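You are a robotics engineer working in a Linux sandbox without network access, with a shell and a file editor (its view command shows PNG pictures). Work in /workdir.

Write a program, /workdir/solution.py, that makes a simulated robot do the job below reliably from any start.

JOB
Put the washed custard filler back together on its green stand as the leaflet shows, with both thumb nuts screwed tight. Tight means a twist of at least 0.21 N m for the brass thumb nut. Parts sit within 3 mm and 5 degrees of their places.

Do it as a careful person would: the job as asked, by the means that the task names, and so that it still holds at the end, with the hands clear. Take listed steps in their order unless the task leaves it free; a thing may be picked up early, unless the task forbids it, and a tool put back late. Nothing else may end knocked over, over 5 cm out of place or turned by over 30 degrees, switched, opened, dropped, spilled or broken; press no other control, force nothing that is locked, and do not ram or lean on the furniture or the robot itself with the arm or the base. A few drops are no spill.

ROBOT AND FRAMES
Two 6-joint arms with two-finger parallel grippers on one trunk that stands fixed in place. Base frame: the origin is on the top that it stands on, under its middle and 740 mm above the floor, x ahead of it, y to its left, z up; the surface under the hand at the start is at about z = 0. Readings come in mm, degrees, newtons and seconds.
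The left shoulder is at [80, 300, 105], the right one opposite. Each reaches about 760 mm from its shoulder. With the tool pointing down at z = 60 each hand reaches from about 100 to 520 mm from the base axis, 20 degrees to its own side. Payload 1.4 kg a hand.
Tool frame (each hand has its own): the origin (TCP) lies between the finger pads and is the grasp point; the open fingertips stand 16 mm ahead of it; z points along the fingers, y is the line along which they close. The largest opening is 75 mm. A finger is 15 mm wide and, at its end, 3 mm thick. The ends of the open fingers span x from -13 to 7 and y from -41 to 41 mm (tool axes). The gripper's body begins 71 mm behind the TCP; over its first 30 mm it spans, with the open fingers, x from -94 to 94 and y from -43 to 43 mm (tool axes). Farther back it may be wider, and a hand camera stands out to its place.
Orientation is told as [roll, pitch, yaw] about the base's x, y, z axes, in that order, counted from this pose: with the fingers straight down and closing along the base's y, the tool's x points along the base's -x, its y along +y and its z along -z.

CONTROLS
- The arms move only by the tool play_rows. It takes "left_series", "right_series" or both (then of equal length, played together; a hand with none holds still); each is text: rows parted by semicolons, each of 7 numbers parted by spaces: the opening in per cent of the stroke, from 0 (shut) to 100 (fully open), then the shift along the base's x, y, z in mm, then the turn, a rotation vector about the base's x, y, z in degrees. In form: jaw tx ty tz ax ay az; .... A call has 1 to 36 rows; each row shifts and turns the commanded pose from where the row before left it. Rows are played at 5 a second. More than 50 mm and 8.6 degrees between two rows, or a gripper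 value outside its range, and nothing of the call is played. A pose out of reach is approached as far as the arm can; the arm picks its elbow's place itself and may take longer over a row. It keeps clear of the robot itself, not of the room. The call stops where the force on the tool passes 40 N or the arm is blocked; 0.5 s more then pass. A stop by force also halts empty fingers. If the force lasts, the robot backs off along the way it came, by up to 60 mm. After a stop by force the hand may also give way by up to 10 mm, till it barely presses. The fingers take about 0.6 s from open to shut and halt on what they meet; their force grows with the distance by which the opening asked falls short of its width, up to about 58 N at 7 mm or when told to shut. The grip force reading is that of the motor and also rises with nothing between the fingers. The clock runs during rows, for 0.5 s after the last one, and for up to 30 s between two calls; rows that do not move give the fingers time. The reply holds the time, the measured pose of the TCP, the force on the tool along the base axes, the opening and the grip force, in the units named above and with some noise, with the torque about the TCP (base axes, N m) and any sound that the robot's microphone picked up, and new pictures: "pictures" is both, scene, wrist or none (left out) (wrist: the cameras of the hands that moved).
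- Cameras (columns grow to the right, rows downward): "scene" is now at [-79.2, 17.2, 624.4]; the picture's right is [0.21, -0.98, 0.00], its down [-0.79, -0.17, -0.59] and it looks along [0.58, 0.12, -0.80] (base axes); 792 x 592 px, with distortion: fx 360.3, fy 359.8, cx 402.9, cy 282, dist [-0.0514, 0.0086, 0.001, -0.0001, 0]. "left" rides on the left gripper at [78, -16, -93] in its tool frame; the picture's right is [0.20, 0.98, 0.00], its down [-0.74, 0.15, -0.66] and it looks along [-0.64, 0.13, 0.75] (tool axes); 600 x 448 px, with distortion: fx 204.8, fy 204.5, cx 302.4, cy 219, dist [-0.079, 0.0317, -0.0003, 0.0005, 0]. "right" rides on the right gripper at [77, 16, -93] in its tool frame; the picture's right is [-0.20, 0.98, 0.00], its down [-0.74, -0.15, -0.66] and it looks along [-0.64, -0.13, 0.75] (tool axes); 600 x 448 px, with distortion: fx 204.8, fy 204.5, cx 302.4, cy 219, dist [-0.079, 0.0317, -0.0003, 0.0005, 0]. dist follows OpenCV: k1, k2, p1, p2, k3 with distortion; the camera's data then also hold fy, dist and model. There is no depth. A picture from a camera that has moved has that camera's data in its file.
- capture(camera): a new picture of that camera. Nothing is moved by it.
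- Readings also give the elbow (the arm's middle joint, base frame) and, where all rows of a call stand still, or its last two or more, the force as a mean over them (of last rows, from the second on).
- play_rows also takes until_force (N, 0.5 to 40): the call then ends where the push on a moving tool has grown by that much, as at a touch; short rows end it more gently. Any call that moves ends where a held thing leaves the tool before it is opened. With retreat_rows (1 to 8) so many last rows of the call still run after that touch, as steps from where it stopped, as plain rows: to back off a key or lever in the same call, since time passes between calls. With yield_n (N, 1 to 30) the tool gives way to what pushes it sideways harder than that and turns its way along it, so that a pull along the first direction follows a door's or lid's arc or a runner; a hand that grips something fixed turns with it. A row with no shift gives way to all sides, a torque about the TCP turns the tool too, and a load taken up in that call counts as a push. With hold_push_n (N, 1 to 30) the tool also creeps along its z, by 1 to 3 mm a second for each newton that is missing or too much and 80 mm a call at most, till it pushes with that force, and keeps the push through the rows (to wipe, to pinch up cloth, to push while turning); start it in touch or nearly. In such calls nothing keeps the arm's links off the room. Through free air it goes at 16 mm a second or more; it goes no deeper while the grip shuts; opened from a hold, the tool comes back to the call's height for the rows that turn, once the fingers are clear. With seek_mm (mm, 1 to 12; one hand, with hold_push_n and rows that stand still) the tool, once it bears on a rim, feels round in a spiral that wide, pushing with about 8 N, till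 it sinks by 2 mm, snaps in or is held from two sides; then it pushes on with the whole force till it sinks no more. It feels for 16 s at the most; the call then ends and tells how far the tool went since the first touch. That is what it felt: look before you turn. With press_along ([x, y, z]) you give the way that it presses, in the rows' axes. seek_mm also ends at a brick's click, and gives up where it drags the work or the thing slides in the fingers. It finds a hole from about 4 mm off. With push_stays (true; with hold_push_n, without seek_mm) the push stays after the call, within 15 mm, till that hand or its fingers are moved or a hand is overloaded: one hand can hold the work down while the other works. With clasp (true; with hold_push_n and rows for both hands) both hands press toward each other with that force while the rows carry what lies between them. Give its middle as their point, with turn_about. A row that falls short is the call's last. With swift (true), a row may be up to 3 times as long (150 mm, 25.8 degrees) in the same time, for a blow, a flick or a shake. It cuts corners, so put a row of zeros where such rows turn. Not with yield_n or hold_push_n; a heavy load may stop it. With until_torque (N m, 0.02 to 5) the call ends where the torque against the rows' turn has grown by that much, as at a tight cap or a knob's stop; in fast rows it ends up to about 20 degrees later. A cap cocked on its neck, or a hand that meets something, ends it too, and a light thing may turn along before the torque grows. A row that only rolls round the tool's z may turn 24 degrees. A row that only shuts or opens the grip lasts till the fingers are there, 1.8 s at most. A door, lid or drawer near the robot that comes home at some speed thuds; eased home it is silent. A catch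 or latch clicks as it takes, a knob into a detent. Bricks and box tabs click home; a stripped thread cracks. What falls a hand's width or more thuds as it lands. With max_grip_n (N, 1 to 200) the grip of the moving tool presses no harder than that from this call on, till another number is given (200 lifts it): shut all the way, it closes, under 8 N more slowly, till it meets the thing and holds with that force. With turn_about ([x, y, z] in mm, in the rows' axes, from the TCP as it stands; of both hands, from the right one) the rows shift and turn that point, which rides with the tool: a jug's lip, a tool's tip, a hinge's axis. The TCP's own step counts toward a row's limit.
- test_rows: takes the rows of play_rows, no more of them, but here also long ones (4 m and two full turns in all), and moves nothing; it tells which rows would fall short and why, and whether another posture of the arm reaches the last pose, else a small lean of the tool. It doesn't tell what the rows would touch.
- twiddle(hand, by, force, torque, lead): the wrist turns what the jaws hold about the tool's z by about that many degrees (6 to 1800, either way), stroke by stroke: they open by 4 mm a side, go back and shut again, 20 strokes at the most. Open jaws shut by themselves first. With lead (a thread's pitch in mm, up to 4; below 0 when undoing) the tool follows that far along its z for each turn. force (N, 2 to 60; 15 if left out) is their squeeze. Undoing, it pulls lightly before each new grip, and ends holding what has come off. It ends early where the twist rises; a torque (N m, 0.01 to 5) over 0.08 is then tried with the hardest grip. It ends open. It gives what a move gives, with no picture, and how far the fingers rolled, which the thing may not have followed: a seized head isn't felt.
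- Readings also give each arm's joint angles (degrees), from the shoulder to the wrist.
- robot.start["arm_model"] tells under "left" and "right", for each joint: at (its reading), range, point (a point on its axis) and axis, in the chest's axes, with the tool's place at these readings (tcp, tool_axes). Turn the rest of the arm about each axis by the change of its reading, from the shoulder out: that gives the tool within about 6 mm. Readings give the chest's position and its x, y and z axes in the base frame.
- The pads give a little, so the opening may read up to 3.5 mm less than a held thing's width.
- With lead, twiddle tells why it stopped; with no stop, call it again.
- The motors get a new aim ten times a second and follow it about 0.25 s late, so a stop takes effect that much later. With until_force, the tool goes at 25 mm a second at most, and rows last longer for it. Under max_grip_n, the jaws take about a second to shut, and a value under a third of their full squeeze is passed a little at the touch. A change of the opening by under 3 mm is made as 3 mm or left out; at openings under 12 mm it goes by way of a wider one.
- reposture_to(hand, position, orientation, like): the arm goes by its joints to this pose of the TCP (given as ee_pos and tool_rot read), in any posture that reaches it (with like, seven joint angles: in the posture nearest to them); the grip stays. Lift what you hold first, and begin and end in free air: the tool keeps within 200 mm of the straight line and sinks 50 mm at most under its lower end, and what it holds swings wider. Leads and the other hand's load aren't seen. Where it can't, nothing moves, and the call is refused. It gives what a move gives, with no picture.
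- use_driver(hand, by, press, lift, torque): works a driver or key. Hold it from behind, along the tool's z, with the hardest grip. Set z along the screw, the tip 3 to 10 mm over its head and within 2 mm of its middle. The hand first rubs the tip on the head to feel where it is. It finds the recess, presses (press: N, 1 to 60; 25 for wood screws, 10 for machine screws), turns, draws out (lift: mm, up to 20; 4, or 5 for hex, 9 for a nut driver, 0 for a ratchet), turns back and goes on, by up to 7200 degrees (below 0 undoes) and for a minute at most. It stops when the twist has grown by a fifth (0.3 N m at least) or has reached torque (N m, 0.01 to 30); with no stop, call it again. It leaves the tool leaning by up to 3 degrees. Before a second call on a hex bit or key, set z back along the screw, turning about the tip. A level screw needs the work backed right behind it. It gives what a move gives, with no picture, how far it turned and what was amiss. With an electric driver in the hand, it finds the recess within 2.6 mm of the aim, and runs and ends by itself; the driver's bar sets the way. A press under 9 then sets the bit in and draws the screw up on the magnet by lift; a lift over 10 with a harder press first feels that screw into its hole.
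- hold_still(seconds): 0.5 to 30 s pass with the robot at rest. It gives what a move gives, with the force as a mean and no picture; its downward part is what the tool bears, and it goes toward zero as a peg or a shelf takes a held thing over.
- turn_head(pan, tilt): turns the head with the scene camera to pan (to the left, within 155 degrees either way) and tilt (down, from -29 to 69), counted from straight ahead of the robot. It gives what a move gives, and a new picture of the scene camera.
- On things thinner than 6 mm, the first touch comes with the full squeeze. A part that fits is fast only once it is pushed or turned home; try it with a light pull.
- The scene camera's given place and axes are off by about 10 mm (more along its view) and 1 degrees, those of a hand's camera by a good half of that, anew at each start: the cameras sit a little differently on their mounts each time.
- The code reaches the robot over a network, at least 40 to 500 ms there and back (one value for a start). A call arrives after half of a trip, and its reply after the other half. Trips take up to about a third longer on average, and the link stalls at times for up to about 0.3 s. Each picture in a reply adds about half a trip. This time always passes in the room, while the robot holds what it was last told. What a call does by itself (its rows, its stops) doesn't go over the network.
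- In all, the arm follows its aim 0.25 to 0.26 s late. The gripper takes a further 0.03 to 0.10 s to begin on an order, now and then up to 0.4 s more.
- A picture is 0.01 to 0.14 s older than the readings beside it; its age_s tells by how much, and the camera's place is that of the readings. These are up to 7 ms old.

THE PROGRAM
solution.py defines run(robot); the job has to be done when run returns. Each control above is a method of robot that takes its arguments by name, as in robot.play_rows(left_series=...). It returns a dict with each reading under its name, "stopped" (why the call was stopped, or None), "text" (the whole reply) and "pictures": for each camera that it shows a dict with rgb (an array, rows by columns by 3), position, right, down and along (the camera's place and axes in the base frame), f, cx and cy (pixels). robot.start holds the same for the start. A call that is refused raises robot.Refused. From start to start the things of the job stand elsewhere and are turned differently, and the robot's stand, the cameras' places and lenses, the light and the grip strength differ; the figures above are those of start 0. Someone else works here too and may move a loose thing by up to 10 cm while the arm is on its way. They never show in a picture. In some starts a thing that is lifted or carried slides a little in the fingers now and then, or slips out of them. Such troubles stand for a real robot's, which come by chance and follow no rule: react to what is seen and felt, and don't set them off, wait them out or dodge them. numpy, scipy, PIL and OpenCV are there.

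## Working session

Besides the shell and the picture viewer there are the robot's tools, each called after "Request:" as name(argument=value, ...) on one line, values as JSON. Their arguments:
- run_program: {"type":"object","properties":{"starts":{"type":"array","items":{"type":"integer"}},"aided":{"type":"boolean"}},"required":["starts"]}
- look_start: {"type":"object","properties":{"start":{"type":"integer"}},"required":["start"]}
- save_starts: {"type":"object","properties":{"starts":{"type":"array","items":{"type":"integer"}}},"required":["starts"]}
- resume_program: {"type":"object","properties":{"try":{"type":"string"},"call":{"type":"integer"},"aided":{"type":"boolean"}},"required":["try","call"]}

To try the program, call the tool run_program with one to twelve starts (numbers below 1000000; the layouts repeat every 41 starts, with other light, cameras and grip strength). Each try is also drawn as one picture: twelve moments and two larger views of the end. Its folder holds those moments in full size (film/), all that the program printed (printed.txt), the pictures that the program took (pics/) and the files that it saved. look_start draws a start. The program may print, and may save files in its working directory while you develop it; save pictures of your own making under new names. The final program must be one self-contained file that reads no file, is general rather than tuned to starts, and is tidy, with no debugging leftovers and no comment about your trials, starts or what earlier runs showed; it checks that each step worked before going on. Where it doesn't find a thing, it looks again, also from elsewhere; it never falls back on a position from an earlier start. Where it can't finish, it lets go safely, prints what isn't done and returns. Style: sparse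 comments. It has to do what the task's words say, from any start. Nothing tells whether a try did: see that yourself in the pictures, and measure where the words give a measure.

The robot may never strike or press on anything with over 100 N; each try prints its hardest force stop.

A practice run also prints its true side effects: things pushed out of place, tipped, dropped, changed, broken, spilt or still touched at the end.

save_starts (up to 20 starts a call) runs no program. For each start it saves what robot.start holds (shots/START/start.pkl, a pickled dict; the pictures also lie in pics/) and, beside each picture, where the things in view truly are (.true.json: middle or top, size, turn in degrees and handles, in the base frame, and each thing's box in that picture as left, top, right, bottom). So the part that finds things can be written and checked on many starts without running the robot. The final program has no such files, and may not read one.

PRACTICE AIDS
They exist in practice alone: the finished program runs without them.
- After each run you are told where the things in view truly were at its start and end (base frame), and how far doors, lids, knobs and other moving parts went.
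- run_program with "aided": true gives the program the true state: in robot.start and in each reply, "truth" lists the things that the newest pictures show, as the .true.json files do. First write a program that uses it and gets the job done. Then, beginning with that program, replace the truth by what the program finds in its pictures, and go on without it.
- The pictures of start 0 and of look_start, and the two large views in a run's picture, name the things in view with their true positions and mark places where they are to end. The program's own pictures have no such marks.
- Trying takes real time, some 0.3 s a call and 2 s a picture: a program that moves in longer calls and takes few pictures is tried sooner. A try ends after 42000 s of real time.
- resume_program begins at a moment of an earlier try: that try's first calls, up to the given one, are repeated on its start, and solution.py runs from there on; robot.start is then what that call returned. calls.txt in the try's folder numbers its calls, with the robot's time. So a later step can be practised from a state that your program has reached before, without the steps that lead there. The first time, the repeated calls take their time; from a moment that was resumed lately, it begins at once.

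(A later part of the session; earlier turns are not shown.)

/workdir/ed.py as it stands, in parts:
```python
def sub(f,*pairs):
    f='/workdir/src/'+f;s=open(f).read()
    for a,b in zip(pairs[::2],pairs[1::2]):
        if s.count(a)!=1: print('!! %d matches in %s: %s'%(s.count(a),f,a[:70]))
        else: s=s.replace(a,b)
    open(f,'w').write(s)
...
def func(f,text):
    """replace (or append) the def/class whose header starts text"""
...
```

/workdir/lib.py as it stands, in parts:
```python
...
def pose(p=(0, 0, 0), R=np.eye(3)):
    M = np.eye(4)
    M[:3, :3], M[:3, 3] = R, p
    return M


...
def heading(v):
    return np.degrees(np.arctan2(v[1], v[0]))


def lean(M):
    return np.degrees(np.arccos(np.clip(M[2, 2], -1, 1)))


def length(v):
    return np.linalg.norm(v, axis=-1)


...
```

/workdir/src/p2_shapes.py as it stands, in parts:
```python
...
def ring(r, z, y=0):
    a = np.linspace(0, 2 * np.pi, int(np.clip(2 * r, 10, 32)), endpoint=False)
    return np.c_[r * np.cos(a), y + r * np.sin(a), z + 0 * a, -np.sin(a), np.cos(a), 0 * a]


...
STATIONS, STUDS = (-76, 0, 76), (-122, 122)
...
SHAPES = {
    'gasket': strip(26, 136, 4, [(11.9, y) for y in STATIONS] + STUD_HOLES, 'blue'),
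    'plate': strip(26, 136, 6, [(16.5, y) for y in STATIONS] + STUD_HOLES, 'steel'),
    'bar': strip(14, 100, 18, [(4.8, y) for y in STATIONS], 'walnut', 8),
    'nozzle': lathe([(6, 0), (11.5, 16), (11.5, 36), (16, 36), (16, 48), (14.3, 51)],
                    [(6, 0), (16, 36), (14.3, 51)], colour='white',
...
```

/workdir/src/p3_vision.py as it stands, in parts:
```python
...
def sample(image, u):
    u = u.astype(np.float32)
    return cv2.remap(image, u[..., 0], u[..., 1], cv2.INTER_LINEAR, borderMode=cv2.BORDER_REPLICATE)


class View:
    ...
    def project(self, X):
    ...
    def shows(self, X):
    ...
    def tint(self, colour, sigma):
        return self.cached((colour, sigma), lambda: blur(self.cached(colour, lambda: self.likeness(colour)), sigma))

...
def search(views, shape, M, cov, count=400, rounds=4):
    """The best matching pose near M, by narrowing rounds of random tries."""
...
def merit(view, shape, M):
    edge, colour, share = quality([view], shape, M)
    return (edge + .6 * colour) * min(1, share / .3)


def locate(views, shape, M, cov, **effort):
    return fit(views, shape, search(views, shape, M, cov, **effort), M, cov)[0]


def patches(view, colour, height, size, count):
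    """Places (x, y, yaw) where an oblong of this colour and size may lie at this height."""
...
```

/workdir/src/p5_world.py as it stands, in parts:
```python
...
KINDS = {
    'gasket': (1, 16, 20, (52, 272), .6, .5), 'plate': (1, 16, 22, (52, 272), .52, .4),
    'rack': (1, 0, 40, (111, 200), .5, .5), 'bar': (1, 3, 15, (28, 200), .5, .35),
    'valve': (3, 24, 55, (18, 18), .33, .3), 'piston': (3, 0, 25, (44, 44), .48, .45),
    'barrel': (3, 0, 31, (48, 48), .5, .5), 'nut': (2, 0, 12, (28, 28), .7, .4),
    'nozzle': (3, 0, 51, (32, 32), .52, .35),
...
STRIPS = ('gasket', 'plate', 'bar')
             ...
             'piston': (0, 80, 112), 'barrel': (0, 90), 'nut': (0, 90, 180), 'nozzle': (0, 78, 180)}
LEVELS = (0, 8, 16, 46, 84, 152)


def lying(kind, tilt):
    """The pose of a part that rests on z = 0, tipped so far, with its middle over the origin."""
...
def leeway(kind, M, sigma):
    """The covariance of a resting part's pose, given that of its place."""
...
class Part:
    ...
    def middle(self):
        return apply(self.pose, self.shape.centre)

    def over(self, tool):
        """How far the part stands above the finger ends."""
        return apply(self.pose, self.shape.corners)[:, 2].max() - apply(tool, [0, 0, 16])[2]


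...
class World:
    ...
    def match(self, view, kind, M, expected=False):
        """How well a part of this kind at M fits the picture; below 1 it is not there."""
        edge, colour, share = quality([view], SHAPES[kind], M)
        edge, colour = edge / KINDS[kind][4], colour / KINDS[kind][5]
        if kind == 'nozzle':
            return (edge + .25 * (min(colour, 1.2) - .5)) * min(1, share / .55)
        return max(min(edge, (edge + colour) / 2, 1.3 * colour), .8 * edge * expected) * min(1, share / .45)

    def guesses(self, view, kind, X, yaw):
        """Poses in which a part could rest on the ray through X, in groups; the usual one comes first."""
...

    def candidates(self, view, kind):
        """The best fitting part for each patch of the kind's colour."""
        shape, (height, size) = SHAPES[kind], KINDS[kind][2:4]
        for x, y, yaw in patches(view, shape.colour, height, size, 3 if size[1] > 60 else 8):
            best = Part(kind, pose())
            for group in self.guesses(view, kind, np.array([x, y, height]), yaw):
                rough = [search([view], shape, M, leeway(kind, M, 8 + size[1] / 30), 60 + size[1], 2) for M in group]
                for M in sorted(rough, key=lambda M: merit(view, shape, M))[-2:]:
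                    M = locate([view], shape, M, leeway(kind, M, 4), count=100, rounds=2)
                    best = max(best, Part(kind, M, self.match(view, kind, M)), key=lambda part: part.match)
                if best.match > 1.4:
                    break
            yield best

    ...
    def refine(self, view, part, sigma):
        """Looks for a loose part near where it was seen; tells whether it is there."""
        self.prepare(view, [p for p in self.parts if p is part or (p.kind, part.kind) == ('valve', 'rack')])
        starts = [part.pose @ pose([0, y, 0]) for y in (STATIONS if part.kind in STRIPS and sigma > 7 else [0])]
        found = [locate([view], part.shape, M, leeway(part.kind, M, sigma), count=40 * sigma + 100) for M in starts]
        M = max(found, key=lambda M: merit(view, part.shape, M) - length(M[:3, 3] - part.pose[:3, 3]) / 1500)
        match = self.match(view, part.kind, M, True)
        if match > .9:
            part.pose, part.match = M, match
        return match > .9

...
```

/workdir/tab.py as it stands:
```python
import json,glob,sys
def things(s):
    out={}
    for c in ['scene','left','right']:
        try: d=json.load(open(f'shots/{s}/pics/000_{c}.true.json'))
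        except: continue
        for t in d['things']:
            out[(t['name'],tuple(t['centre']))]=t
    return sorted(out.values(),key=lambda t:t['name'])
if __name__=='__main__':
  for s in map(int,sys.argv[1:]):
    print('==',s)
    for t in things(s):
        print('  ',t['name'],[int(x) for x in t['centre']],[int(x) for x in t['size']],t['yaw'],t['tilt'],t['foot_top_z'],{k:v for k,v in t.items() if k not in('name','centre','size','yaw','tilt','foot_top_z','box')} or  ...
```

```bash
cd /workdir && head -c 29000 src/p7*.py
```

```text
# ---------------------------------------------------------------- moving and looking

class Lost(Trouble):
    pass


class Worker:
    """Takes the arms through free air, one at a time, and finds things."""

    def __init__(self, robot):
        self.robot, self.world = robot, World(robot)
        self.arms, self.calibration = self.world.arms, self.world.calibration

    def holds(self, arm):
        return arm.held is not None and abs(arm.opening + 1.5 - width(arm.held.kind, arm.grip)) < 6

    def check_hold(self, arm):
        if arm.held and not self.holds(arm):
            raise Lost(f'the {arm.held.kind} is not in the fingers')

    def move(self, arm, path, **options):
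        ran = arm.follow(path, **options)
        self.check_hold(arm)
        if not ran:
            raise Trouble(f'the {arm.name} arm was stopped: {arm.reply["stopped"] or "it fell short"}')

    def travel(self, arm, goal, margin=25., **options):
        if not arm.room(goal) > -3:
            raise Trouble('a place is out of reach')
        if abs(goal - arm.angles()).max() > .3:
            self.move(arm, arm.swing(Planner(self.world, arm).route(goal, margin)), **options)

    def slide(self, arm, M, step=8., **options):
        self.move(arm, arm.straight(arm.tool(), M, step), **options)

    def hover(self, arm, M, tolerance):
        self.travel(arm, arm.run_up(arm.eased(shifted(M, 6 * UP), 2 * LEAN))[0], 15)
        arm.settle(arm.eased(M, 2 * LEAN), tolerance, tries=2, picture=True)

    def rise(self, arm, height, kind=None, **options):
        for up in np.linspace(height, 5, 5):
            M = arm.eased(shifted(arm.tool(), up * UP), LEAN + up / 6, PAD, kind in STRIPS)
            if arm.room(arm.solve(M)) > -1:
                arm.shift(M, 6, **options)
                break
        self.check_hold(arm)

    def park(self, arm):
        if not parked(arm):
            self.travel(arm, PARK)

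    def take_turn(self, arm):
        self.park(self.arms[arm is self.arms[0]])

    def overview(self, pan=8, tilt=53):
        reply = self.robot.turn_head(pan=pan, tilt=tilt)
        for arm in self.arms:
            arm.read(reply)
        return self.world.scene_view(reply['pictures']['scene'])

    def look(self, arm):
        view = self.world.wrist_view(arm)
        in_sight = visible_edges(self.world.prepare(view, stand=False), STAND, self.calibration.stand())[2] > .25
        view.gauged = in_sight and self.world.gauge(view)
        return view

    def peek(self, arm, points, earlier, margin=25., **options):
        """Looks at the points from a new side."""
        self.take_turn(arm)
        earlier.append(Planner(self.world, arm).vantage(points, earlier, margin + 5, **options))
        self.travel(arm, earlier[-1], margin, picture=True)
        return self.look(arm)

    def outlooks(self, near):
        """Views of the table from more and more places, those near a point first."""
        for arm in self.arms:
            if not parked(arm):
                yield self.look(arm)
                self.park(arm)
        for pan, tilt in (8, 53), (40, 58), (-25, 58):
            yield self.overview(pan, tilt)
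        regions = [(130, 500), (130, 100), (130, -450), *product((300, 500), (520, 300, 80, -140, -360))]
        for x, y in sorted(regions, key=lambda region: length(region - near[:2])):
            try:
                yield self.peek(self.arms[y < 0], box((x - 90, x, x + 90), (y - 100, y, y + 100), [15]), [], 35,
                                distances=(220, 400))
            except Trouble as trouble:
                print(trouble)

    def seek(self, enough):
        """Looks for missing parts till enough of them are known."""
        world = self.world
        if not enough():
            near = [part.middle() for part in world.parts if part.doubted] or [np.array([200, 500])]
            for view in self.outlooks(near[-1]):
                world.scan(view)
                if enough():
                    break
        return enough()

    def survey(self):
        """Finds the stand, gauges both arms on it, and then finds the parts."""
        world = self.world
        for arm in self.arms:
            world.gauge_gripper(arm)
        world.find_stand(world.scene_view(self.robot.start['pictures']['scene']))
        for arm in self.arms:
            self.move(arm, arm.swing([arm.angles(), arm.angles() - [0, 30, 0, 0, 0, 0], PARK]))
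        for pan in 8, 30, -15:
            view = self.overview(pan)
            if world.has_stand and world.gauge(view) or world.find_stand(view):
                break
        else:
            raise Trouble('the stand is not to be seen')
        world.find_leaflet(view)
        world.scan(view)
        points = apply(self.calibration.stand(), [*box((-55, 55), (-140, 0, 140), [8]), *box([0], STUDS, (SHELF, STUD_TOP))])
        views = []
        for arm in self.arms:
            tried, good = [], 0
            while good < 5 and len(tried) < 9:
                try:
                    views.append(self.peek(arm, points, tried, 45 if good < 2 else 25))
                    good += views[-1].gauged
                except Trouble as trouble:
                    print(trouble)
                    tried.append(arm.angles())
            self.park(arm)
        world.parts, world.fixtures = [], {}
        view = self.overview()
        world.gauge(view)
        world.find_leaflet(view)
        world.scan(view)
        for view in views:
            world.review(view)
            world.scan(view)
        self.seek(lambda: not world.missing())


# ---------------------------------------------------------------- the job

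STEPS = {'gasket': (0,), 'nozzle': STATIONS, 'valve': STATIONS, 'barrel': STATIONS, 'plate': (0,), 'nut': STUDS,
         'piston': STATIONS, 'bar': (0,)}
GUIDES = {'gasket': STUDS, 'plate': STUDS, 'bar': STATIONS}
PUSH_FITS = ('nozzle', 'piston', 'bar')
GIVE = .19
TWIST = .5


class Screwer:
    """Turns a nut that sits on its stud, stroke by stroke."""

    def __init__(self, job, nut):
        self.job, self.nut = job, nut
        seat = job.calibration.stand() @ pose([0, nut.seat[1, 3], CLAMPED])
        plans = [(arm, *plan_strokes(job.world, arm, nut, seat)) for arm in job.arms]
        self.arm, self.sweep, self.tilt, self.yaw = max(plans, key=lambda p: p[1] and p[1] + 35 * (not parked(p[0])))
        if not self.sweep:
            raise Trouble('a nut cannot be turned')
        arm = self.arm
        job.take_turn(arm)
        arm.jaw = FITS['nut'].width + 14
        job.hover(arm, self.at(0, 20), 1.2)
        job.look(arm)
        arm.shift(self.at(0), 3)

    def at(self, angle, higher=0.):
        _, y, z = self.nut.seat[:3, 3]
        place = pose([0, y, max(z - PITCH * angle / 360, CLAMPED) + higher])
        return self.job.calibration.stand() @ place @ holding('nut', self.yaw - angle, self.tilt)

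    def arc(self, start, end):
        angles = np.linspace(start, end, int(abs(end - start) / 7) + 2)[1:]
        return self.arm.solve(np.array([self.at(angle) for angle in angles]))

    def angle(self):
        return max(-offset(self.arm.tool(), self.at(0))[5], 0)

    def grip(self, force):
        arm = self.arm
        if self.angle() > 8:
            self.job.move(arm, self.arc(self.angle(), 0))
        arm.play(still=6, jaws=[0] * 6, max_grip_n=force)
        if abs(arm.opening + 1.5 - FITS['nut'].width) > 5:
            raise Trouble('the nut is not between the fingers')

    def let_go(self):
        angle = self.angle()
        self.arm.set_jaw(FITS['nut'].width + 14)
        self.nut.seat = shifted(self.nut.seat, -PITCH * angle / 360 * UP)
        return angle

    def run_down(self, lowest):
        """Turns lightly till the nut is so low or bears; tells whether it bears."""
        arm, bears = self.arm, False
        while not bears and self.nut.seat[2, 3] > lowest + .08:
            self.grip(25)
            end = min(self.sweep, (self.nut.seat[2, 3] - lowest) / PITCH * 360)
            arm.play(arm.aims(self.arc(0, end), 1), 1, until_torque=.15)
            bears = 'torque' in str(arm.reply['stopped']) or arm.moment[2] > .22 or self.angle() < end / 4
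            if bears:
                arm.relax()
            self.let_go()
        return bears

    def tighten(self):
        """Turns with the full grip till the twist is reached; returns how far that took."""
        arm, turned = self.arm, 0.
        while turned < 720:
            self.grip(200)
            aim, twist, most = 0., 0., 0.
            while aim < self.sweep and twist < TWIST and twist > most - .15:
                aim += 2 if twist > .2 else 5
                arm.play(arm.aims(self.arc(aim - 1, aim), 1), 1)
                twist = arm.moment[2]
                most = max(most, twist)
            arm.relax()
            turned += max(self.let_go(), 1)
            if most > .8 * TWIST:
                return turned
            turned += 30
        raise Trouble('a nut does not come tight')

    def leave(self):
        self.job.rise(self.arm, 26, picture=True)


class Job(Worker):
    def __init__(self, robot):
        super().__init__(robot)
        self.clamped = False

    def free(self, kind):
        taken = [part.seat[1, 3] for part in self.world.parts if part.kind == kind and part.home]
        return [y for y in STEPS[kind] if y not in taken]

    def loose(self, kind):
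        return [part for part in self.world.parts if part.kind == kind and part.seat is None and not part.doubted]

    def goal(self, kind, y):
        """The poses in which a part can be let go at a station, and how far it comes down onto them."""
        fit = FITS[kind]
        return self.calibration.stand() @ settings(kind, pose([0, y, fit.release])), fit.entry - fit.release + 12

    def above(self, arm, M, height):
        """Joint angles that put the tool over M at a height, leaning outward as far as that takes."""
        planner = Planner(self.world, arm)
        for more, higher in product(range(0, 50, 5), (0, 25, 60, -25)):
            q = arm.solve(arm.leaned(shifted(M, (height + higher - M[2, 3]) * UP)[None], more, PAD, False)[0])
            if arm.room(q) > 0 and planner.gap(q, arm.jaw) > 8:
                return q
        raise Trouble('no room over the place')

    def sight(self, arm, part, sigma):
        view = self.look(arm)
        if not (self.world.refine(view, part, sigma) or self.world.refine(view, part, 14)):
            self.world.doubt(part)
            raise Trouble(f'the {part.kind} is not where it was')
        return view

    def pick(self, part, places, rise):
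        """Takes a loose part so that it can be brought to one of the places; returns the arm."""
        world, kind = self.world, part.kind
        _, arm, grasp = plan_move(world, part, places, rise)
        self.take_turn(arm)
        arm.jaw = FITS[kind].width + 18
        part.failed.append(grasp)
        self.travel(arm, self.above(arm, grasp, max(125, grasp[2, 3] + part.over(grasp) + 45)), picture=True)
        part.failed.pop()
        view = self.sight(arm, part, 8)
        world.review(view)
        world.scan(view)
        grasp = plan_move(world, part, places, rise, [arm])[2]
        if grasp is None:
            raise Trouble(f'the {kind} cannot be taken as planned')
        part.failed.append(grasp)
        hold = inverse(part.pose) @ grasp
        arm.jaw = width(kind, inverse(hold)) + 18
        self.hover(arm, shifted(grasp, (part.over(grasp) + 15) * UP), 1.8)
        self.sight(arm, part, 2)
        if length(offset(part.pose @ hold, grasp)) > 12:
            part.failed.pop()
            raise Trouble(f'the {kind} has shifted')
        grasp = part.pose @ hold
        self.slide(arm, shifted(grasp, 6 * UP), 5, still=0)
        arm.settle(grasp, 1.1)
        arm.play(still=6, jaws=[0] * 6, max_grip_n=FITS[kind].squeeze)
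        arm.held, arm.grip, part.arm = part, inverse(arm.tool()) @ part.pose, arm
        arm.grip[1, 3] -= apply(arm.grip @ hold, PAD)[1]
        arm.taken, part.origin = arm.grip, part.pose
        self.check_hold(arm)
        self.rise(arm, 40, kind)
        part.failed = []
        return arm

    def release(self, arm):
        part = arm.held
        part.pose = arm.tool() @ arm.grip
        arm.relax()
        arm.set_jaw(width(part.kind, arm.grip) + 12)
        part.arm = arm.held = None
        self.rise(arm, max(part.over(arm.tool()), 0) + 22, part.kind, picture=True)

    def put_down(self, arm, choices):
        """Sets the held part down at the first of these places that its grip allows."""
        part, planner = arm.held, Planner(self.world, arm)
        for stops in choices:
            k = planner.setting(part.kind, arm.grip, stops, 40)[1]
            if k is not None:
                M = stops[k] @ inverse(arm.grip)
                self.hover(arm, shifted(M, 28 * UP), 1.)
                arm.shift(shifted(M, -2 * UP), 3)
                self.release(arm)
                part.pose, part.seen_from = stops[k], np.inf
                return
        raise Trouble(f'no place to put the {part.kind} down')

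    def relay(self, part, y):
        """Moves a part to where it can be taken in a way that suits its place."""
        for stops in rests(self.world, part):
            if plan_move(self.world, part, stops, 40)[1] and onward(self.world, part, stops, *self.goal(part.kind, y)):
                arm = self.pick(part, stops, 40)
                return self.put_down(arm, chain([stops], rests(self.world, part)))
        part.failed = []
        self.world.doubt(part)
        raise Trouble(f'no way to bring the {part.kind}')

    def aimed(self, arm, place, height):
        """The tool's pose that holds the part over a place on the stand with its foot at a height."""
        M = self.calibration.stand() @ shifted(place, (height - place[2, 3]) * UP) @ inverse(arm.grip)
        return arm.eased(M, LEAN + 2, arm.grip[:3, 3], arm.held.kind in STRIPS)

    def foot(self, arm):
        return inverse(self.calibration.stand()) @ arm.tool() @ arm.grip

    def inspect(self, arm):
        seen = self.world.weigh(self.look(arm), arm)
        self.check_hold(arm)
        return seen

    def enter(self, arm, seat, depth=7.5):
        """Starts the held part on its guides and returns where they are. Each miss makes the places
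        near it less likely, and the next try goes to the likeliest."""
        kind = arm.held.kind
        fit, guides = FITS[kind], box([0], GUIDES.get(kind, [0]), [0])
        asides = RNG.normal(0, [1, 1, 0, 0, 0, .25], (200, 6)) * (1 + fit.catch) / 2
        asides = np.vstack([np.zeros(6), asides, -asides])
        spots = np.array([apply(nudge(seat, d), guides)[:, :2] for d in asides])
        hits, odds = np.exp(-(length(spots[:, None] - spots).max(2) / fit.catch) ** 2), np.ones(len(asides))
        place = seat
        for _ in range(14):
            over = self.aimed(arm, place, fit.entry + 5)
            path = [*arm.approach(over), *arm.straight(over, self.aimed(arm, place, fit.entry - depth), 2)]
            arm.play(arm.aims(path), 1, picture=kind in STRIPS)
            self.inspect(arm) if kind in STRIPS else self.check_hold(arm)
            at = apply(self.foot(arm), guides)
            inside, near = at[:, 2] < fit.entry - 3, length(spots - at[:, :2]) < fit.catch
            odds *= np.where((near | ~inside).all(1), 1, .15)
            if inside.all():
                return nudge(seat, odds @ asides / odds.sum())
            odds *= np.where(near.all(1), .3, 1)
            place = nudge(seat, asides[(hits @ odds).argmax()])
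            self.rise(arm, fit.entry + 7 - at[:, 2].min(), kind, picture=True)
            self.inspect(arm)
        raise Trouble(f'the {kind} does not go in')

    def lower(self, arm, place):
        """Lowers the held part on its guides, swaying it where it passes the threads or sticks."""
        kind, stalls = arm.held.kind, 0
        height, threaded = FITS[kind].release, GUIDES.get(kind) == STUDS
        z = self.foot(arm)[2, 3]
        while z > height + 1.5 and stalls < (5 if threaded else 2):
            if stalls or threaded and z > THREAD_END - 4:
                goal, start = max(z - 10, height - 2), RNG.uniform(0, 360)
                tools = [self.aimed(arm, shifted(place, 2.5 * np.sin(6 * np.pi * t) * about(2, start + 180 * t)[0]),
                                    z + t * (goal - z)) for t in np.linspace(0, 1, 25)[1:]]
                arm.play(arm.aims(arm.solve(np.array(tools))), 1, picture=threaded)
                self.inspect(arm) if threaded else self.check_hold(arm)
            else:
                goal = max(z - 18, height)
                arm.shift(self.aimed(arm, place, goal), 3)
            before, z = z, self.foot(arm)[2, 3]
            stalls = stalls + 1 if z > (before + goal) / 2 else 0

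    def push(self, arm, home, most=30):
        """Pushes down to the tool pose home, harder while nothing gives; tells whether it got there."""
        force = 4
        left = arm.tool()[2, 3] - home[2, 3]
        while force <= most:
            path = arm.solve(np.array([shifted(home, max(left - ahead, 0) * UP) for ahead in (2, 3, 4)]))
            arm.play(arm.aims(path, [force - 2, force - 1, force]), 1)
            before, left = left, arm.tool()[2, 3] - home[2, 3] + GIVE * max(force - 10, 0)
            if left > before - 1:
                if left < (1.2 if force > 8 else 0):
                    return True
                force += 4
        return False

    def press(self, arm, part, seat):
        """Grips a part that stands proud and pushes it home."""
        kind, proud = part.kind, part.seat[2, 3] - seat[2, 3]
        options = [(cost, M) for cost, tools in grasps(Part(kind, self.calibration.stand() @ seat)) for M in tools]
        costs, tools = map(np.array, zip(*options))
        arm.jaw = FITS[kind].width + 12
        k = Planner(self.world, arm, [part]).best(tools, arm.jaw, proud + 15, kind, 2 * costs)[1]
        if k is None:
            raise Trouble(f'the {kind} cannot be pressed')
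        home = shifted(tools[k], 1.5 * UP)
        grasp = shifted(home, proud * UP)
        self.hover(arm, shifted(grasp, (part.over(grasp) + 10) * UP), 2)
        arm.settle(grasp, 1.)
        arm.play(still=6, jaws=[0] * 6, max_grip_n=200)
        self.push(arm, home, 36)
        arm.relax()
        arm.set_jaw(FITS[kind].width + 12)
        self.rise(arm, part.over(grasp) + proud + 15, kind, picture=True)

    def on_seat(self, arm, part, seat):
        """How far the part stands above its seat, by up to three looks; None if it is not there."""
        view, tried, heights = self.look(arm), [arm.angles()], []
        while True:
            found = self.world.seated(view, part, seat, FITS[part.kind].entry + 3 - seat[2, 3])
            heights += [] if found is None else [found[2, 3] - seat[2, 3]]
            if heights and (heights[-1] < 1.8 or part.kind in PUSH_FITS) or len(tried) == 3:
                return min(heights, default=None)
            view = self.peek(arm, apply(self.calibration.stand() @ seat, part.shape.corners), tried, 15,
                             distances=(130, 220))

    def verify(self, arm, part):
        """Makes sure that a part which was let go at its station is home."""
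        seat = shifted(part.seat, (FITS[part.kind].seat - part.seat[2, 3]) * UP)
        for presses in range(3):
            proud = self.on_seat(arm, part, seat)
            if proud is None:
                self.world.doubt(part)
                raise Trouble(f'the {part.kind} is not in its place')
            if proud < (1.8 if part.kind in PUSH_FITS and not presses else 2.8):
                part.seat, part.home = seat, True
                return
            part.seat = shifted(seat, proud * UP)
            if part.kind not in PUSH_FITS:
                part.pose, part.seat = self.calibration.stand() @ part.seat, None
                break
            self.press(arm, part, seat)
        raise Trouble(f'the {part.kind} is not right down')

    def mount(self, arm, stations):
        """Puts the held part on the first of the stations that its grip allows."""
        part, fit = arm.held, FITS[arm.held.kind]
        for y in stations:
            k = Planner(self.world, arm).setting(part.kind, arm.grip, *self.goal(part.kind, y))[1]
            if k is not None:
                break
        else:
            return self.put_down(arm, chain(rests(self.world, part), [part.origin[None]]))
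        seat = settings(part.kind, pose([0, y, fit.seat]))[k]
        self.travel(arm, arm.solve(self.aimed(arm, seat, max(fit.entry + 14, 124))), picture=True)
        self.inspect(arm)
        try:
            place = self.enter(arm, seat)
            if part.kind in PUSH_FITS and fit.release == fit.seat:
                self.push(arm, self.aimed(arm, place, fit.seat))
            else:
                self.lower(arm, place)
        except Lost as lost:
            print(lost)
        part.seat = seat
        self.release(arm)
        self.verify(arm, part)

    def install(self, kind):
        """Does the next thing that brings a part of this kind nearer its place."""
        world, free = self.world, self.free(kind)
        for arm in self.arms:
            if arm.held:
                return self.mount(arm, free)
        for part in world.parts:
            if part.seat is not None and not part.home:
                return self.verify(min(self.arms, key=parked), part)
        if not self.seek(lambda: self.loose(kind)):
            raise Trouble(f'a {kind} is not to be found')
        loose = self.loose(kind)
        costs = {(part, y): plan_move(world, part, *self.goal(kind, y))[0] for part in loose for y in free}
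        order = min(permutations(free), key=lambda ys: sum(min(costs[pair], 200) for pair in zip(loose, ys)))
        part, y = min(zip(loose, order), key=costs.get)
        if costs[part, y] == np.inf:
            return self.relay(part, y)
        self.mount(self.pick(part, *self.goal(kind, y)), [y, *free])

    def clamp(self):
        """Screws both nuts down evenly, since one alone would tip the plate, and tightens them in turn."""
        nuts = [part for part in self.world.parts if part.kind == 'nut' and part.home]
        for nut, lowest in zip(nuts, (CLAMPED + .4, CLAMPED - 2)):
            screwer = Screwer(self, nut)
            screwer.run_down(lowest)
            screwer.leave()
        for count in range(8):
            screwer = Screwer(self, nuts[count % 2])
            turned = screwer.tighten()
            screwer.leave()
            if count > 1 and turned < 15:
                self.clamped = True
                return
        raise Trouble('the nuts keep turning')

    def recover(self):
        """Frees the hands after something went wrong."""
        for arm in self.arms:
            if not parked(arm):
                arm.relax()
                if arm.held and not self.holds(arm):
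                    part = arm.held
                    self.release(arm)
                    self.world.doubt(part)
                    continue
                if not arm.held and arm.jaw < arm.opening - 3:
                    arm.set_jaw(min(arm.opening + 14, 75))
                if Planner(self.world, arm).gap(arm.angles(), arm.opening) < 12:
                    self.rise(arm, 35, arm.held and arm.held.kind)

    def persist(self, action, done, tries):
        troubled = False
        for _ in range(tries):
            try:
                if troubled:
                    self.recover()
                troubled = False
                action()
            except (Trouble, self.robot.Refused) as trouble:
                print(trouble)
                troubled = True
            if done():
                return
        raise Trouble('too many tries have failed')

    def fill(self, kind):
        self.persist(lambda: self.install(kind), lambda: not self.free(kind), 6 + 3 * len(STEPS[kind]))
        if kind == 'nut':
            self.persist(self.clamp, lambda: self.clamped, 4)

    def withdraw(self):
        for arm in self.arms:
            if arm.held:
                self.put_down(arm, chain([arm.held.origin[None]], rests(self.world, arm.held)))
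            self.park(arm)

    def undone(self):
        left = [f'{len(self.free(kind))} x {kind} not in place' for kind in STEPS if self.free(kind)]
        return left + ['nuts not tight'] * (not self.clamped)


def run(robot):
    job = Job(robot)
    try:
        job.survey()
        for kind in STEPS:
            job.fill(kind)
    except (Trouble, robot.Refused) as trouble:
        print('Giving up:', trouble)
    try:
        job.persist(job.withdraw, lambda: all(map(parked, job.arms)), 3)
    except Trouble:
        print('Not done: the hands are not clear')
    print('Not done: ' + ', '.join(job.undone()) if job.undone() else 'The filler is together and both nuts are tight.')
```

```bash
cd /workdir && tail -c +29001 src/p7*.py
```

```text
(no output)
```

```bash
cd /workdir && cat det2.py det2s.py off.py sim.py t3.py all.sh ed.py; ls runs | tail -12; free -m; df -h /workdir | tail -1
```

```text
# det2.py k kinds glob step: candidate statistics on saved scan views
from off import *
from tab import things
import sim
class W(World):
    def __init__(s,v): s.parts=[];s.v=v
    def bodies(s,skip=()): return [b for b in s.v.bodies if b[1][2,3]<160 and (b[0] in (STAND,RAILS,PEDESTAL) or b[0] in SHAPES.values())]
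rows=[];k=int(sys.argv[1]);kinds=sys.argv[2].split(',')
F=sorted(glob.glob('/workdir/runs/%s'%sys.argv[3]))[::int(sys.argv[4])]+list(map(int,sys.argv[5:]))
for f in F[k::2]:
    if isinstance(f,int):
        job=sim.world(f);v=job.world.prepare(job.view);os.chdir('/workdir');v.d=dict(truth=things(f))
    else: v=lv(f)
    B=v.bodies
    for kind in kinds:
        v.bodies=[b for b in B if b[0] is not SHAPES[kind] or b[1][2,3]>40];t0=time.time()
        T=[t for t in v.d['truth'] if t['name'].endswith(kind) and t['centre'][2]<60];C=list(W(v).candidates(v,kind));t0=time.time()-t0
        for p in C:
            X=p.middle();t=min(T,key=lambda t:length(t['centre']-X),default=None);d=length(t['centre']-X) if t else 999
            u=v.project(X);n=int(1.4*p.shape.radius*v.focal[0]/length(X-v.pose[:3,3]))+2;im=None
            if p.match>.7: im=cv2.resize(cv2.getRectSubPix(draw(v,[(p.shape,p.pose,(0,0,255))],3),(6*n,6*n),tuple(map(float,3*u+1))),(110,110))
            rows.append(dict(f=f,kind=kind,head=v.blurred,tilt=lean(p.pose),q=quality([v],p.shape,p.pose),m=p.match,d=d,tt=t and t['tilt'],X=X,im=im,time=t0/len(C)))
pickle.dump(rows,open('/tmp/rows%d.pkl'%k,'wb'))
import pickle,numpy as np,cv2
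np.set_printoptions(precision=2,suppress=True,linewidth=200)
R=sum((pickle.load(open('/tmp/rows%d.pkl'%k,'rb')) for k in (0,1)),[]);ims=[];Z=np.zeros((110,110,3),np.uint8)
def lab(r):
    im=r['im'].copy();cv2.putText(im,'%.2f %.2f'%r['q'][:2],(2,10),0,.38,(255,0,0));cv2.putText(im,'%d m%.2f'%(r['tilt'],r['m']),(2,106),0,.38,(255,0,0));return im
P=lambda L,p:np.percentile([r['m'] for r in L],p) if L else ''
for kind in sorted({r['kind'] for r in R}):
  for head in (True,False):
    A=[r for r in R if r['head']==head and r['kind']==kind]
    if not A: continue
    same=lambda r:abs(r['tt']-r['tilt'])<20 or kind in('barrel','bar','plate','gasket') and abs(180-r['tt']-r['tilt'])<20
    T=[r for r in A if r['d']<24 and same(r)];F=[r for r in A if r['d']>45];W=[r for r in A if r['d']<45 and not(r['d']<24 and same(r))]
    print(kind,head,'up',len(U:=[r for r in T if r['tt']<20]),P(U,[5,25,50]),'fallen',len(V:=[r for r in T if r['tt']>=20]),P(V,[5,25,50]),'| wrong',len(W),P(W,[50,95]),'| false',len(F),P(F,[90,99]),sum(r['m']>1 for r in F),'t %.2f'%np.mean([r['time'] for r in A]))
    S=lambda L,n,s:([lab(r) for r in sorted([r for r in L if r['im'] is not None],key=lambda r:s*r['m'])]+[Z]*n)[:n]
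    ims.append(np.hstack(S(T,3,1)+S(W,4,-1)+S(F,7,-1)))
cv2.imwrite('/tmp/a.png',np.vstack(ims))
"""offline: job = at('033_start0','barrel')"""
import os,sys,subprocess
os.chdir('/workdir')
import glob
src=''.join(open(p).read() for p in sorted(glob.glob('/workdir/src/p*.py')))+open('/workdir/src/dev.py').read()
exec(compile(src,'offsrc','exec'))
print=builtins.print
from mont import mont
class Dummy:
    Refused=Exception; start=None
def at(run,tag):
    os.makedirs('/tmp/off',exist_ok=True); os.chdir('/tmp/off')
    return restore(Dummy(),'/workdir/runs/%s/ck_%s.pkl'%(run,tag))
def lv(f):
    d=pickle.load(open(f,'rb'))
    v=View(dict(f=d['focal'][0],fy=d['focal'][1],cx=d['middle'][0],cy=d['middle'][1],dist=d['lens'],rgb=d['raw']),d['pose'],[(eval(k),M) for k,M in d.get('bodies',[])]);v.d=d;v.blurred=d.get('blurred',False);return v
"""offline worlds from the saved starts"""
from off import *
from tab import things
import off
class R:
    Refused=Exception
def truth_pose(t):
    kind=t['name'].split()[-1];c=np.array(t['centre'],float);sh=SHAPES[kind]
    if kind in STRIPS:
        Rm=about(2,t['yaw']+90)
        if t['tilt']>30: Rm=Rm@about(1,t['tilt'])
    else: Rm=about(2,t['yaw'])@about(1,t['tilt'])
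    return kind,pose(c-Rm@sh.centre,Rm)
def world(s,cache={}):
    r=R();r.start=pickle.load(open('/workdir/shots/%d/start.pkl'%s,'rb'));os.makedirs('/tmp/off',exist_ok=True);os.chdir('/tmp/off')
    job=fresh(r);off.VERBOSE=False;w=job.world;T=things(s) if os.chdir('/workdir') is None else 0;os.chdir('/tmp/off')
    st=[t for t in T if 'stand' in t['name']][0]
    job.calibration.origin=pose([*st['centre'][:2],0],about(2,st['yaw']+90));w.has_stand=True
    job.calibration.P[66:72,66:72]=np.eye(6)*1e-4
    view=w.scene_view(r.start['pictures']['scene']);w.gauge(view)
    for t in T:
        if t['name'].split()[-1] in FITS: w.parts.append(Part(*truth_pose(t)))
    pl=[p for p in w.parts if p.kind=='plate'][0];d=np.round((pl.pose[:2,3]-[345,-260])/50)*50
    w.fixtures['rails']=RAILS,pose([345+d[0],-260+d[1],0]);w.parts.append(Part('rack',pose([275+d[0],350+d[1],0])))
    f='/workdir/shots/%d/extra.pkl'%s
    if not os.path.exists(f):
        w.find_leaflet(view);n=len(w.parts)
        for k in w.missing(): w.discover(view,k)
        pickle.dump((w.fixtures.get('leaflet',(0,None))[1],[(p.kind,p.pose) for p in w.parts[n:]]),open(f,'wb'));w.parts=w.parts[:n]
    L,more=pickle.load(open(f,'rb'))
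    if L is not None: w.fixtures['leaflet']=LEAFLET,L
    w.parts+=[Part(*m) for m in more];w.keep_bound()
    for a in job.arms: a.q=PARK.copy();a.aim=PARK.copy()
    job.view=view
    return job
from sim import *
E4=float(os.environ.get('E4',0))
for s in map(int,sys.argv[1:]):
    t0=time.time();job=world(s);w=job.world;out=[]
    for side in (1,-1): job.calibration.x[job.calibration.block(side,0)][3]=E4
    for kind,ys in (('gasket',[0]),('nozzle',STATIONS),('valve',STATIONS),('barrel',STATIONS),('plate',[0]),('nut',STUDS),('piston',STATIONS),('bar',[0])):
      ys=list(ys);F=FITS[kind];rise=F.entry-F.release+12
      while ys:
        P=[p for p in w.parts if p.kind==kind and p.seat is None]
        pl=lambda y:job.calibration.stand()@settings(kind,pose([0,y,F.release]))
        if P:
            C={(i,y):plan_move(w,p,pl(y),rise) for i,p in enumerate(P) for y in ys}
            perm=min(permutations(ys),key=lambda pm:sum(min(C[i,y][0],200) for i,y in zip(range(len(P)),pm)))
            i,y=min(zip(range(len(P)),perm),key=lambda k:C[k][0]);p=P[i];c,a,T=C[i,y]
            if c<np.inf:
                if kind in STRIPS or c>70 or holdinfo(p,T)[0]=='-': out.append('%s:%s%.0f(%s)'%(kind[:3],a.name[0].upper(),c,holdinfo(p,T)))
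            else:
                t=time.time();r=None
                for n,stops in enumerate(rests(w,p)):
                    c,a,T=plan_move(w,p,stops,40)
                    if c<np.inf and onward(w,p,stops,pl(y),rise): r=n;break
                out.append(kind.upper()+'!' if r is None else '%s:relay%d%s(%s)'%(kind[:3],r,a.name[0].upper(),holdinfo(p,T)))
        else: p=Part(kind,pose());w.parts.append(p);y=ys[0]
        ys.remove(y);p.seat=pose([0,y,F.seat if kind!='nut' else 152])
        if kind=='nut':
            sw=max(int(plan_strokes(w,a,p,job.calibration.stand()@pose([0,y,152]))[0]) for a in job.arms)
            if sw<120: out.append('sweep%d'%sw)
    print(s,' '.join(out),'%.0fs'%(time.time()-t0),flush=True)
#!/bin/bash
(python $1 $(seq 0 2 ${2:-40}) > /tmp/a.txt 2>&1 & python $1 $(seq 1 2 ${2:-40}) > /tmp/b.txt 2>&1; wait); sort -n -s /tmp/a.txt /tmp/b.txt
def sub(f,*pairs):
    f='/workdir/src/'+f;s=open(f).read()
    for a,b in zip(pairs[::2],pairs[1::2]):
        if s.count(a)!=1: print('!! %d matches in %s: %s'%(s.count(a),f,a[:70]))
        else: s=s.replace(a,b)
    open(f,'w').write(s)
def add(f,t): open('/workdir/src/'+f,'a').write(t)
def func(f,text):
    """replace (or append) the def/class whose header starts text"""
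    import re
    f='/workdir/src/'+f;s=open(f).read();text=text.strip('\n')+'\n';head=text.split('\n')[0];ind=len(head)-len(head.lstrip());key=re.match(r'\s*(def \w+\(|class \w+)',head).group(0)
    L=s.split('\n');I=[i for i,l in enumerate(L) if l.startswith(key)]
    if len(I)>1: print('!! ambiguous',key);return
    if not I: s=s.rstrip('\n')+'\n'+('\n' if ind else '\n\n')+text
    else:
        i=I[0];j=i+1
        while j<len(L) and (not L[j].strip() or len(L[j])-len(L[j].lstrip())>ind): j+=1
        while not L[j-1].strip(): j-=1
        s='\n'.join(L[:i]+text.rstrip('\n').split('\n')+L[j:])
    open(f,'w').write(s)
048_start0
049_start0
049_start41
049_start82
050_start12
050_start16
050_start17
050_start3
050_start4
050_start5
050_start6
050_start7
               total        used        free      shared  buff/cache   available
Mem:            3984         350        3192          13         679        3633
Swap:              0           0           0
/dev/vda        252G  5.3G   76G   7% /
```

View /tmp/a.png

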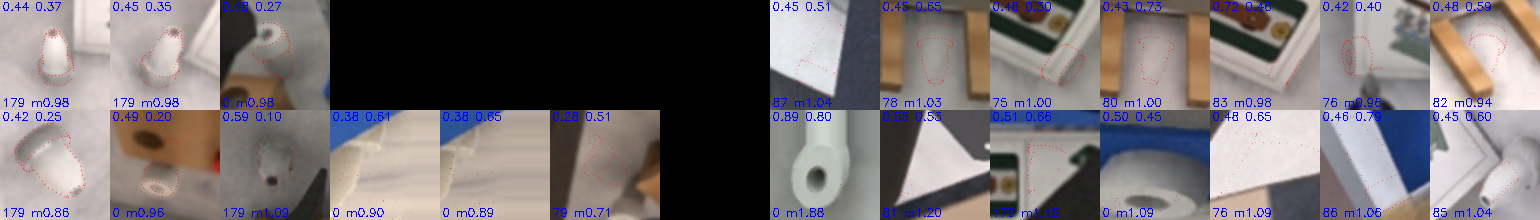

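```bash
cd /workdir && ls runs/050_start*/v/*scan* | wc -l; time (for k in 0 1; do python det2.py $k valve,barrel,nut,piston,bar,plate,gasket '050_start*/v/*scan*' 5 1 8 10 13 19 22 23 27 36 2 & done; wait); python det2s.py
```

```text
469
bar True up 32 [1.65 1.72 1.76] fallen 1 [1.7 1.7 1.7] | wrong 6 [1.42 1.54] | false 80 [0.37 0.66] 0 t 0.12
bar False up 25 [1.07 1.52 1.68] fallen 0  | wrong 9 [1.39 1.57] | false 91 [0.51 1.56] 3 t 0.14
barrel True up 127 [1.36 1.49 1.56] fallen 0  | wrong 25 [1.33 1.44] | false 176 [1.02 1.19] 22 t 0.11
barrel False up 32 [1.28 1.35 1.49] fallen 0  | wrong 10 [0.92 1.36] | false 302 [1.05 1.27] 41 t 0.13
gasket True up 20 [1.42 1.52 1.53] fallen 0  | wrong 0  | false 103 [0.43 0.52] 0 t 0.15
gasket False up 0  fallen 0  | wrong 0  | false 87 [0.44 0.71] 0 t 0.12
nut True up 15 [0.85 1.14 1.26] fallen 0  | wrong 2 [0.52 0.58] | false 228 [1.29 1.33] 62 t 0.15
nut False up 8 [0.89 1.05 1.11] fallen 0  | wrong 1 [0.4 0.4] | false 144 [1.05 1.32] 16 t 0.15
piston True up 109 [1.25 1.37 1.46] fallen 0  | wrong 1 [1.2 1.2] | false 218 [0.67 0.86] 1 t 0.25
piston False up 43 [1.1  1.3  1.45] fallen 0  | wrong 4 [0.54 0.68] | false 101 [0.71 0.93] 1 t 0.25
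plate True up 52 [1.26 1.35 1.4 ] fallen 0  | wrong 1 [0.16 0.16] | false 70 [0.8 1. ] 1 t 0.17
plate False up 21 [0.95 1.05 1.31] fallen 0  | wrong 2 [0.86 1.04] | false 90 [0.91 1.07] 5 t 0.18
valve True up 69 [1.36 1.61 1.72] fallen 0  | wrong 0  | false 147 [0.81 1.74] 9 t 0.08
valve False up 25 [1.36 1.51 1.72] fallen 0  | wrong 2 [1.52 1.71] | false 81 [1.31 1.6 ] 13 t 0.11
real	3m37.517s
user	6m50.641s
sys	0m0.652s
```

View /tmp/a.png

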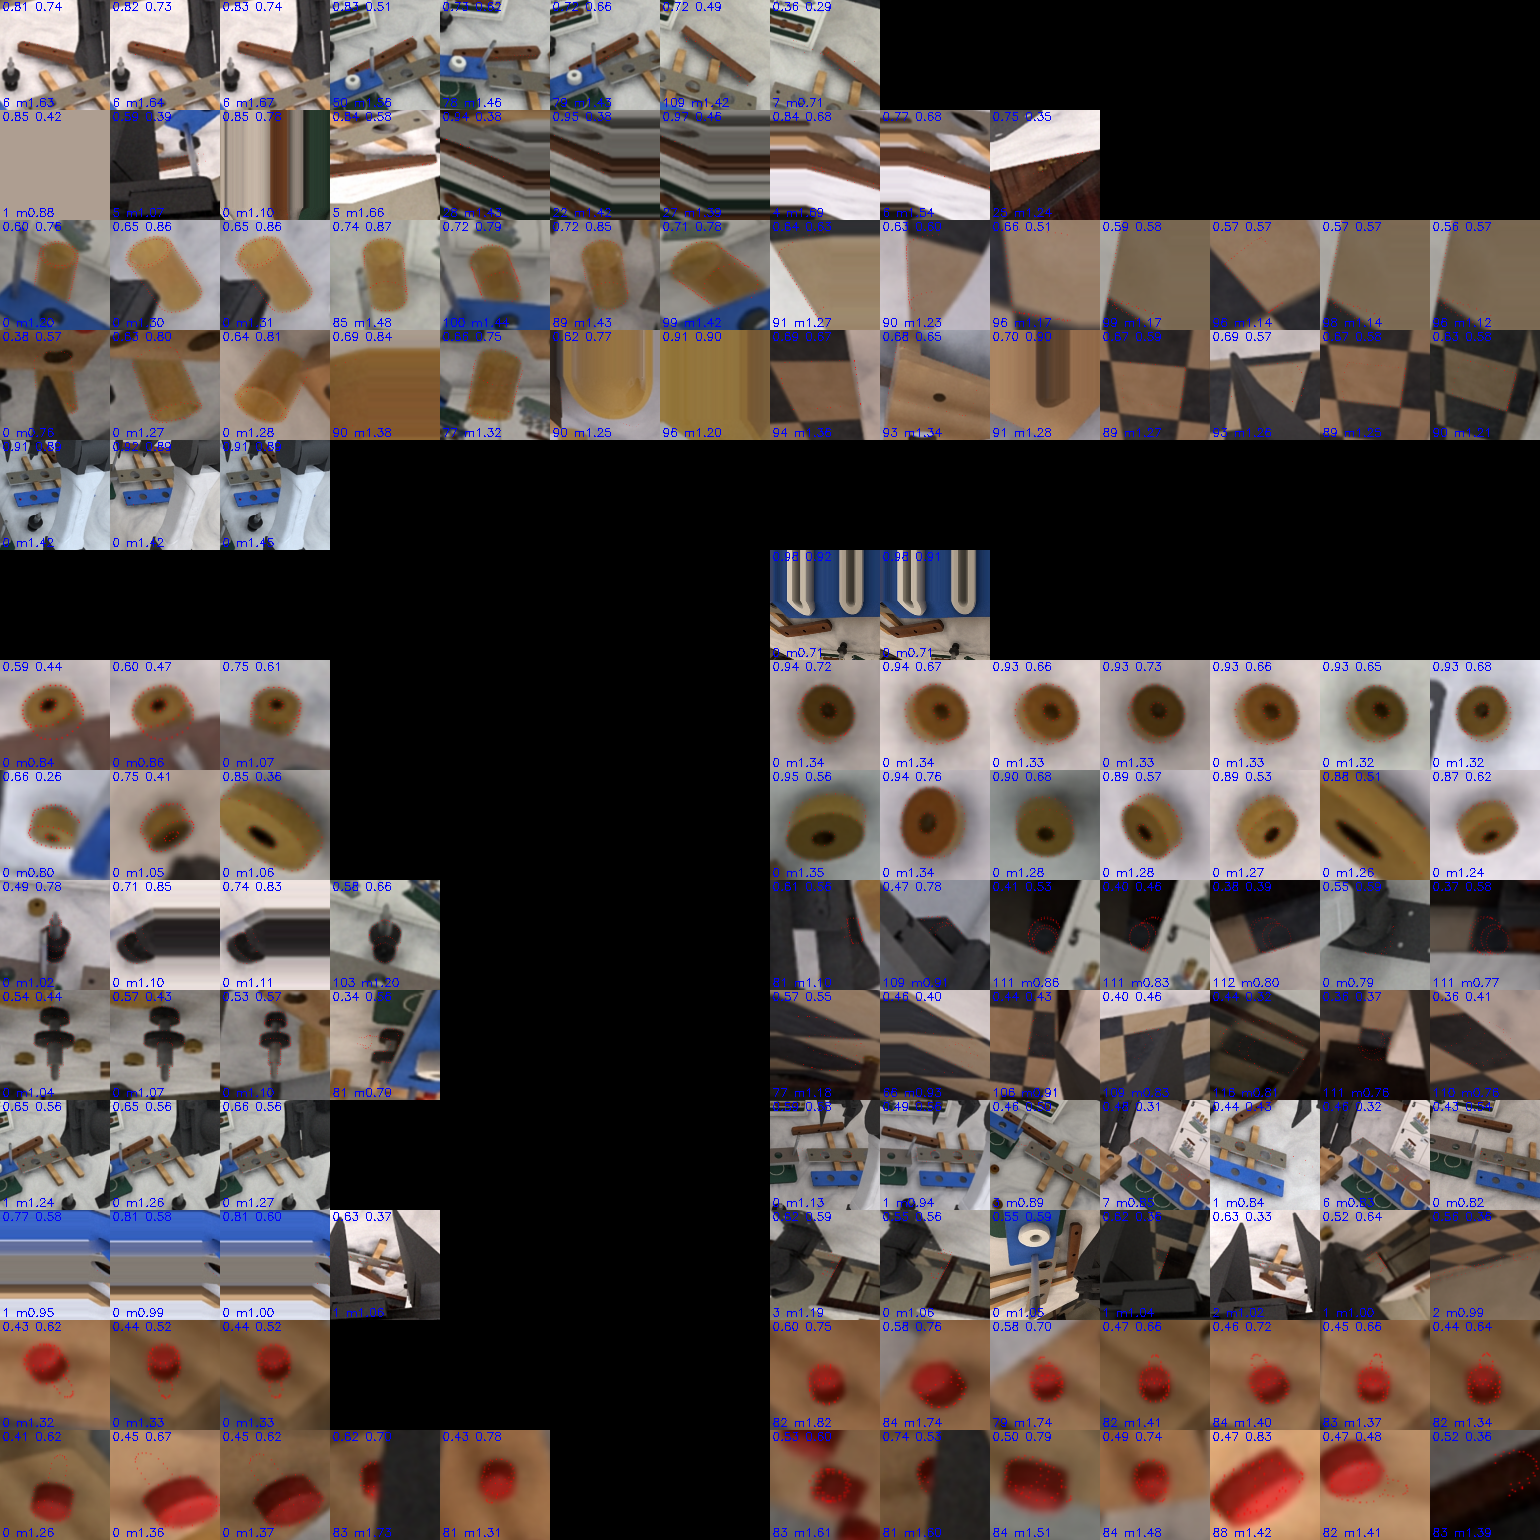

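```bash
cd /workdir && cp -r src src_old50 && cat > /tmp/e1.py <<'EOF'
from ed import *
sub('p5_world.py', "LEVELS = (0, 8, 16, 46, 84, 152)\n", "LEVELS = (0, 8, 16, 46, 84, 152)\n# What a match counts for when the part is not where and how such parts are put out to dry.\nUNUSUAL = {'nozzle': 1, 'valve': .65, 'barrel': .85, 'piston': .9, 'nut': .95, 'bar': .95, 'gasket': .98, 'plate': .93, 'rack': .5}\n")
func('p5_world.py', '''
    def candidates(self, view, kind):
        shape, (height, size) = SHAPES[kind], KINDS[kind][2:4]
        for x, y, yaw in patches(view, shape.colour, height, size, 3 if size[1] > 60 else 8):
            yield self.explain(view, kind, np.array([x, y, height]), yaw)
''')
sub('p5_world.py', "    def candidates(self, view, kind):\n", '''    def explain(self, view, kind, X, yaw):
        """The part that best fits a patch of its colour at X."""
        shape, best, size = SHAPES[kind], Part(kind, pose()), KINDS[kind][3][1]
        for unusual, group in enumerate(self.guesses(view, kind, X, yaw)):
            rough = [search([view], shape, M, leeway(kind, M, 8 + size / 30), 60 + size, 2) for M in group]
            for M in sorted(rough, key=lambda M: merit(view, shape, M))[-2:]:
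                part = Part(kind, locate([view], shape, M, leeway(kind, M, 4), count=100, rounds=2))
                part.match = self.match(view, kind, part.pose) * (UNUSUAL[kind] * part.on_table(view) if unusual else 1)
                best = max(best, part, key=lambda option: option.match)
            if best.match > 1.3 and kind not in STRIPS:
                break
        return best

    def candidates(self, view, kind):
''',
'''        starts = [part.pose @ pose([0, y, 0]) for y in (STATIONS if part.kind in STRIPS and sigma > 7 else [0])]
        found = [locate([view], part.shape, M, leeway(part.kind, M, sigma), count=40 * sigma + 100) for M in starts]
        M = max(found, key=lambda M: merit(view, part.shape, M) - length(M[:3, 3] - part.pose[:3, 3]) / 1500)
''', '''        M = locate([view], part.shape, part.pose, leeway(part.kind, part.pose, sigma), count=40 * sigma + 100)
        if sigma > 7 and (part.kind in STRIPS or lean(M) > 30):
            other = self.explain(view, part.kind, part.middle(), heading(part.pose[:3, 1]) - 90).pose
            if merit(view, part.shape, other) > merit(view, part.shape, M) + .05:
                M = other
''',
'''    def over(self, tool):''', '''    def on_table(self, view):
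        """False if the part is at the table's height but the table is not seen around it."""
        around = ring(self.shape.radius + 12, 0)[:, :3] + self.middle() * [1, 1, 0]
        around = around[view.shows(around)]
        if self.middle()[2] > 50 or len(around) < 6:
            return True
        return sample(view.tint('pale', 1), view.project(around[None])).mean() > .5

    def over(self, tool):''')
EOF
./py /tmp/e1.py && time (for k in 0 1; do python det2.py $k valve,barrel,piston,bar,plate,gasket,nozzle '050_start*/v/*scan*' 7 1 8 10 13 19 22 23 27 36 2 & done; wait); python det2s.py
```

```text
bar True up 24 [1.64 1.71 1.75] fallen 2 [1.62 1.64 1.68] | wrong 5 [1.49 1.58] | false 54 [0.23 0.65] 0 t 0.16
bar False up 23 [1.1  1.55 1.72] fallen 0  | wrong 8 [1.36 1.78] | false 70 [0.79 1.53] 4 t 0.17
barrel True up 109 [1.23 1.42 1.54] fallen 0  | wrong 3 [1.07 1.27] | false 120 [0.71 1.07] 3 t 0.10
barrel False up 34 [1.1  1.31 1.46] fallen 0  | wrong 4 [0.85 0.93] | false 225 [0.73 1.03] 3 t 0.13
gasket True up 18 [1.42 1.52 1.54] fallen 0  | wrong 0  | false 69 [0.36 0.48] 0 t 0.16
gasket False up 3 [0.94 0.94 0.94] fallen 0  | wrong 0  | false 68 [0.17 0.46] 0 t 0.13
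nozzle True up 26 [1.28 1.59 1.66] fallen 10 [1.01 1.15 1.21] | wrong 1 [0.55 0.55] | false 195 [0.79 1.06] 5 t 0.15
nozzle False up 2 [1.49 1.52 1.56] fallen 4 [1.02 1.15 1.41] | wrong 2 [0.59 0.8 ] | false 376 [0.76 1.02] 5 t 0.16
piston True up 79 [1.25 1.37 1.44] fallen 0  | wrong 0  | false 153 [0.69 0.85] 0 t 0.24
piston False up 41 [0.99 1.26 1.44] fallen 0  | wrong 3 [1.   1.04] | false 65 [0.66 0.86] 0 t 0.23
plate True up 36 [1.25 1.35 1.4 ] fallen 0  | wrong 1 [0.35 0.35] | false 50 [0.91 1.19] 3 t 0.18
plate False up 19 [0.7  1.23 1.36] fallen 0  | wrong 2 [0.81 0.93] | false 76 [0.91 1.09] 5 t 0.18
valve True up 58 [1.37 1.62 1.79] fallen 0  | wrong 0  | false 97 [0.38 0.53] 0 t 0.08
valve False up 33 [1.19 1.37 1.61] fallen 0  | wrong 0  | false 62 [0.49 0.85] 0 t 0.11
real	3m3.772s
user	5m58.973s
sys	0m0.635s
```

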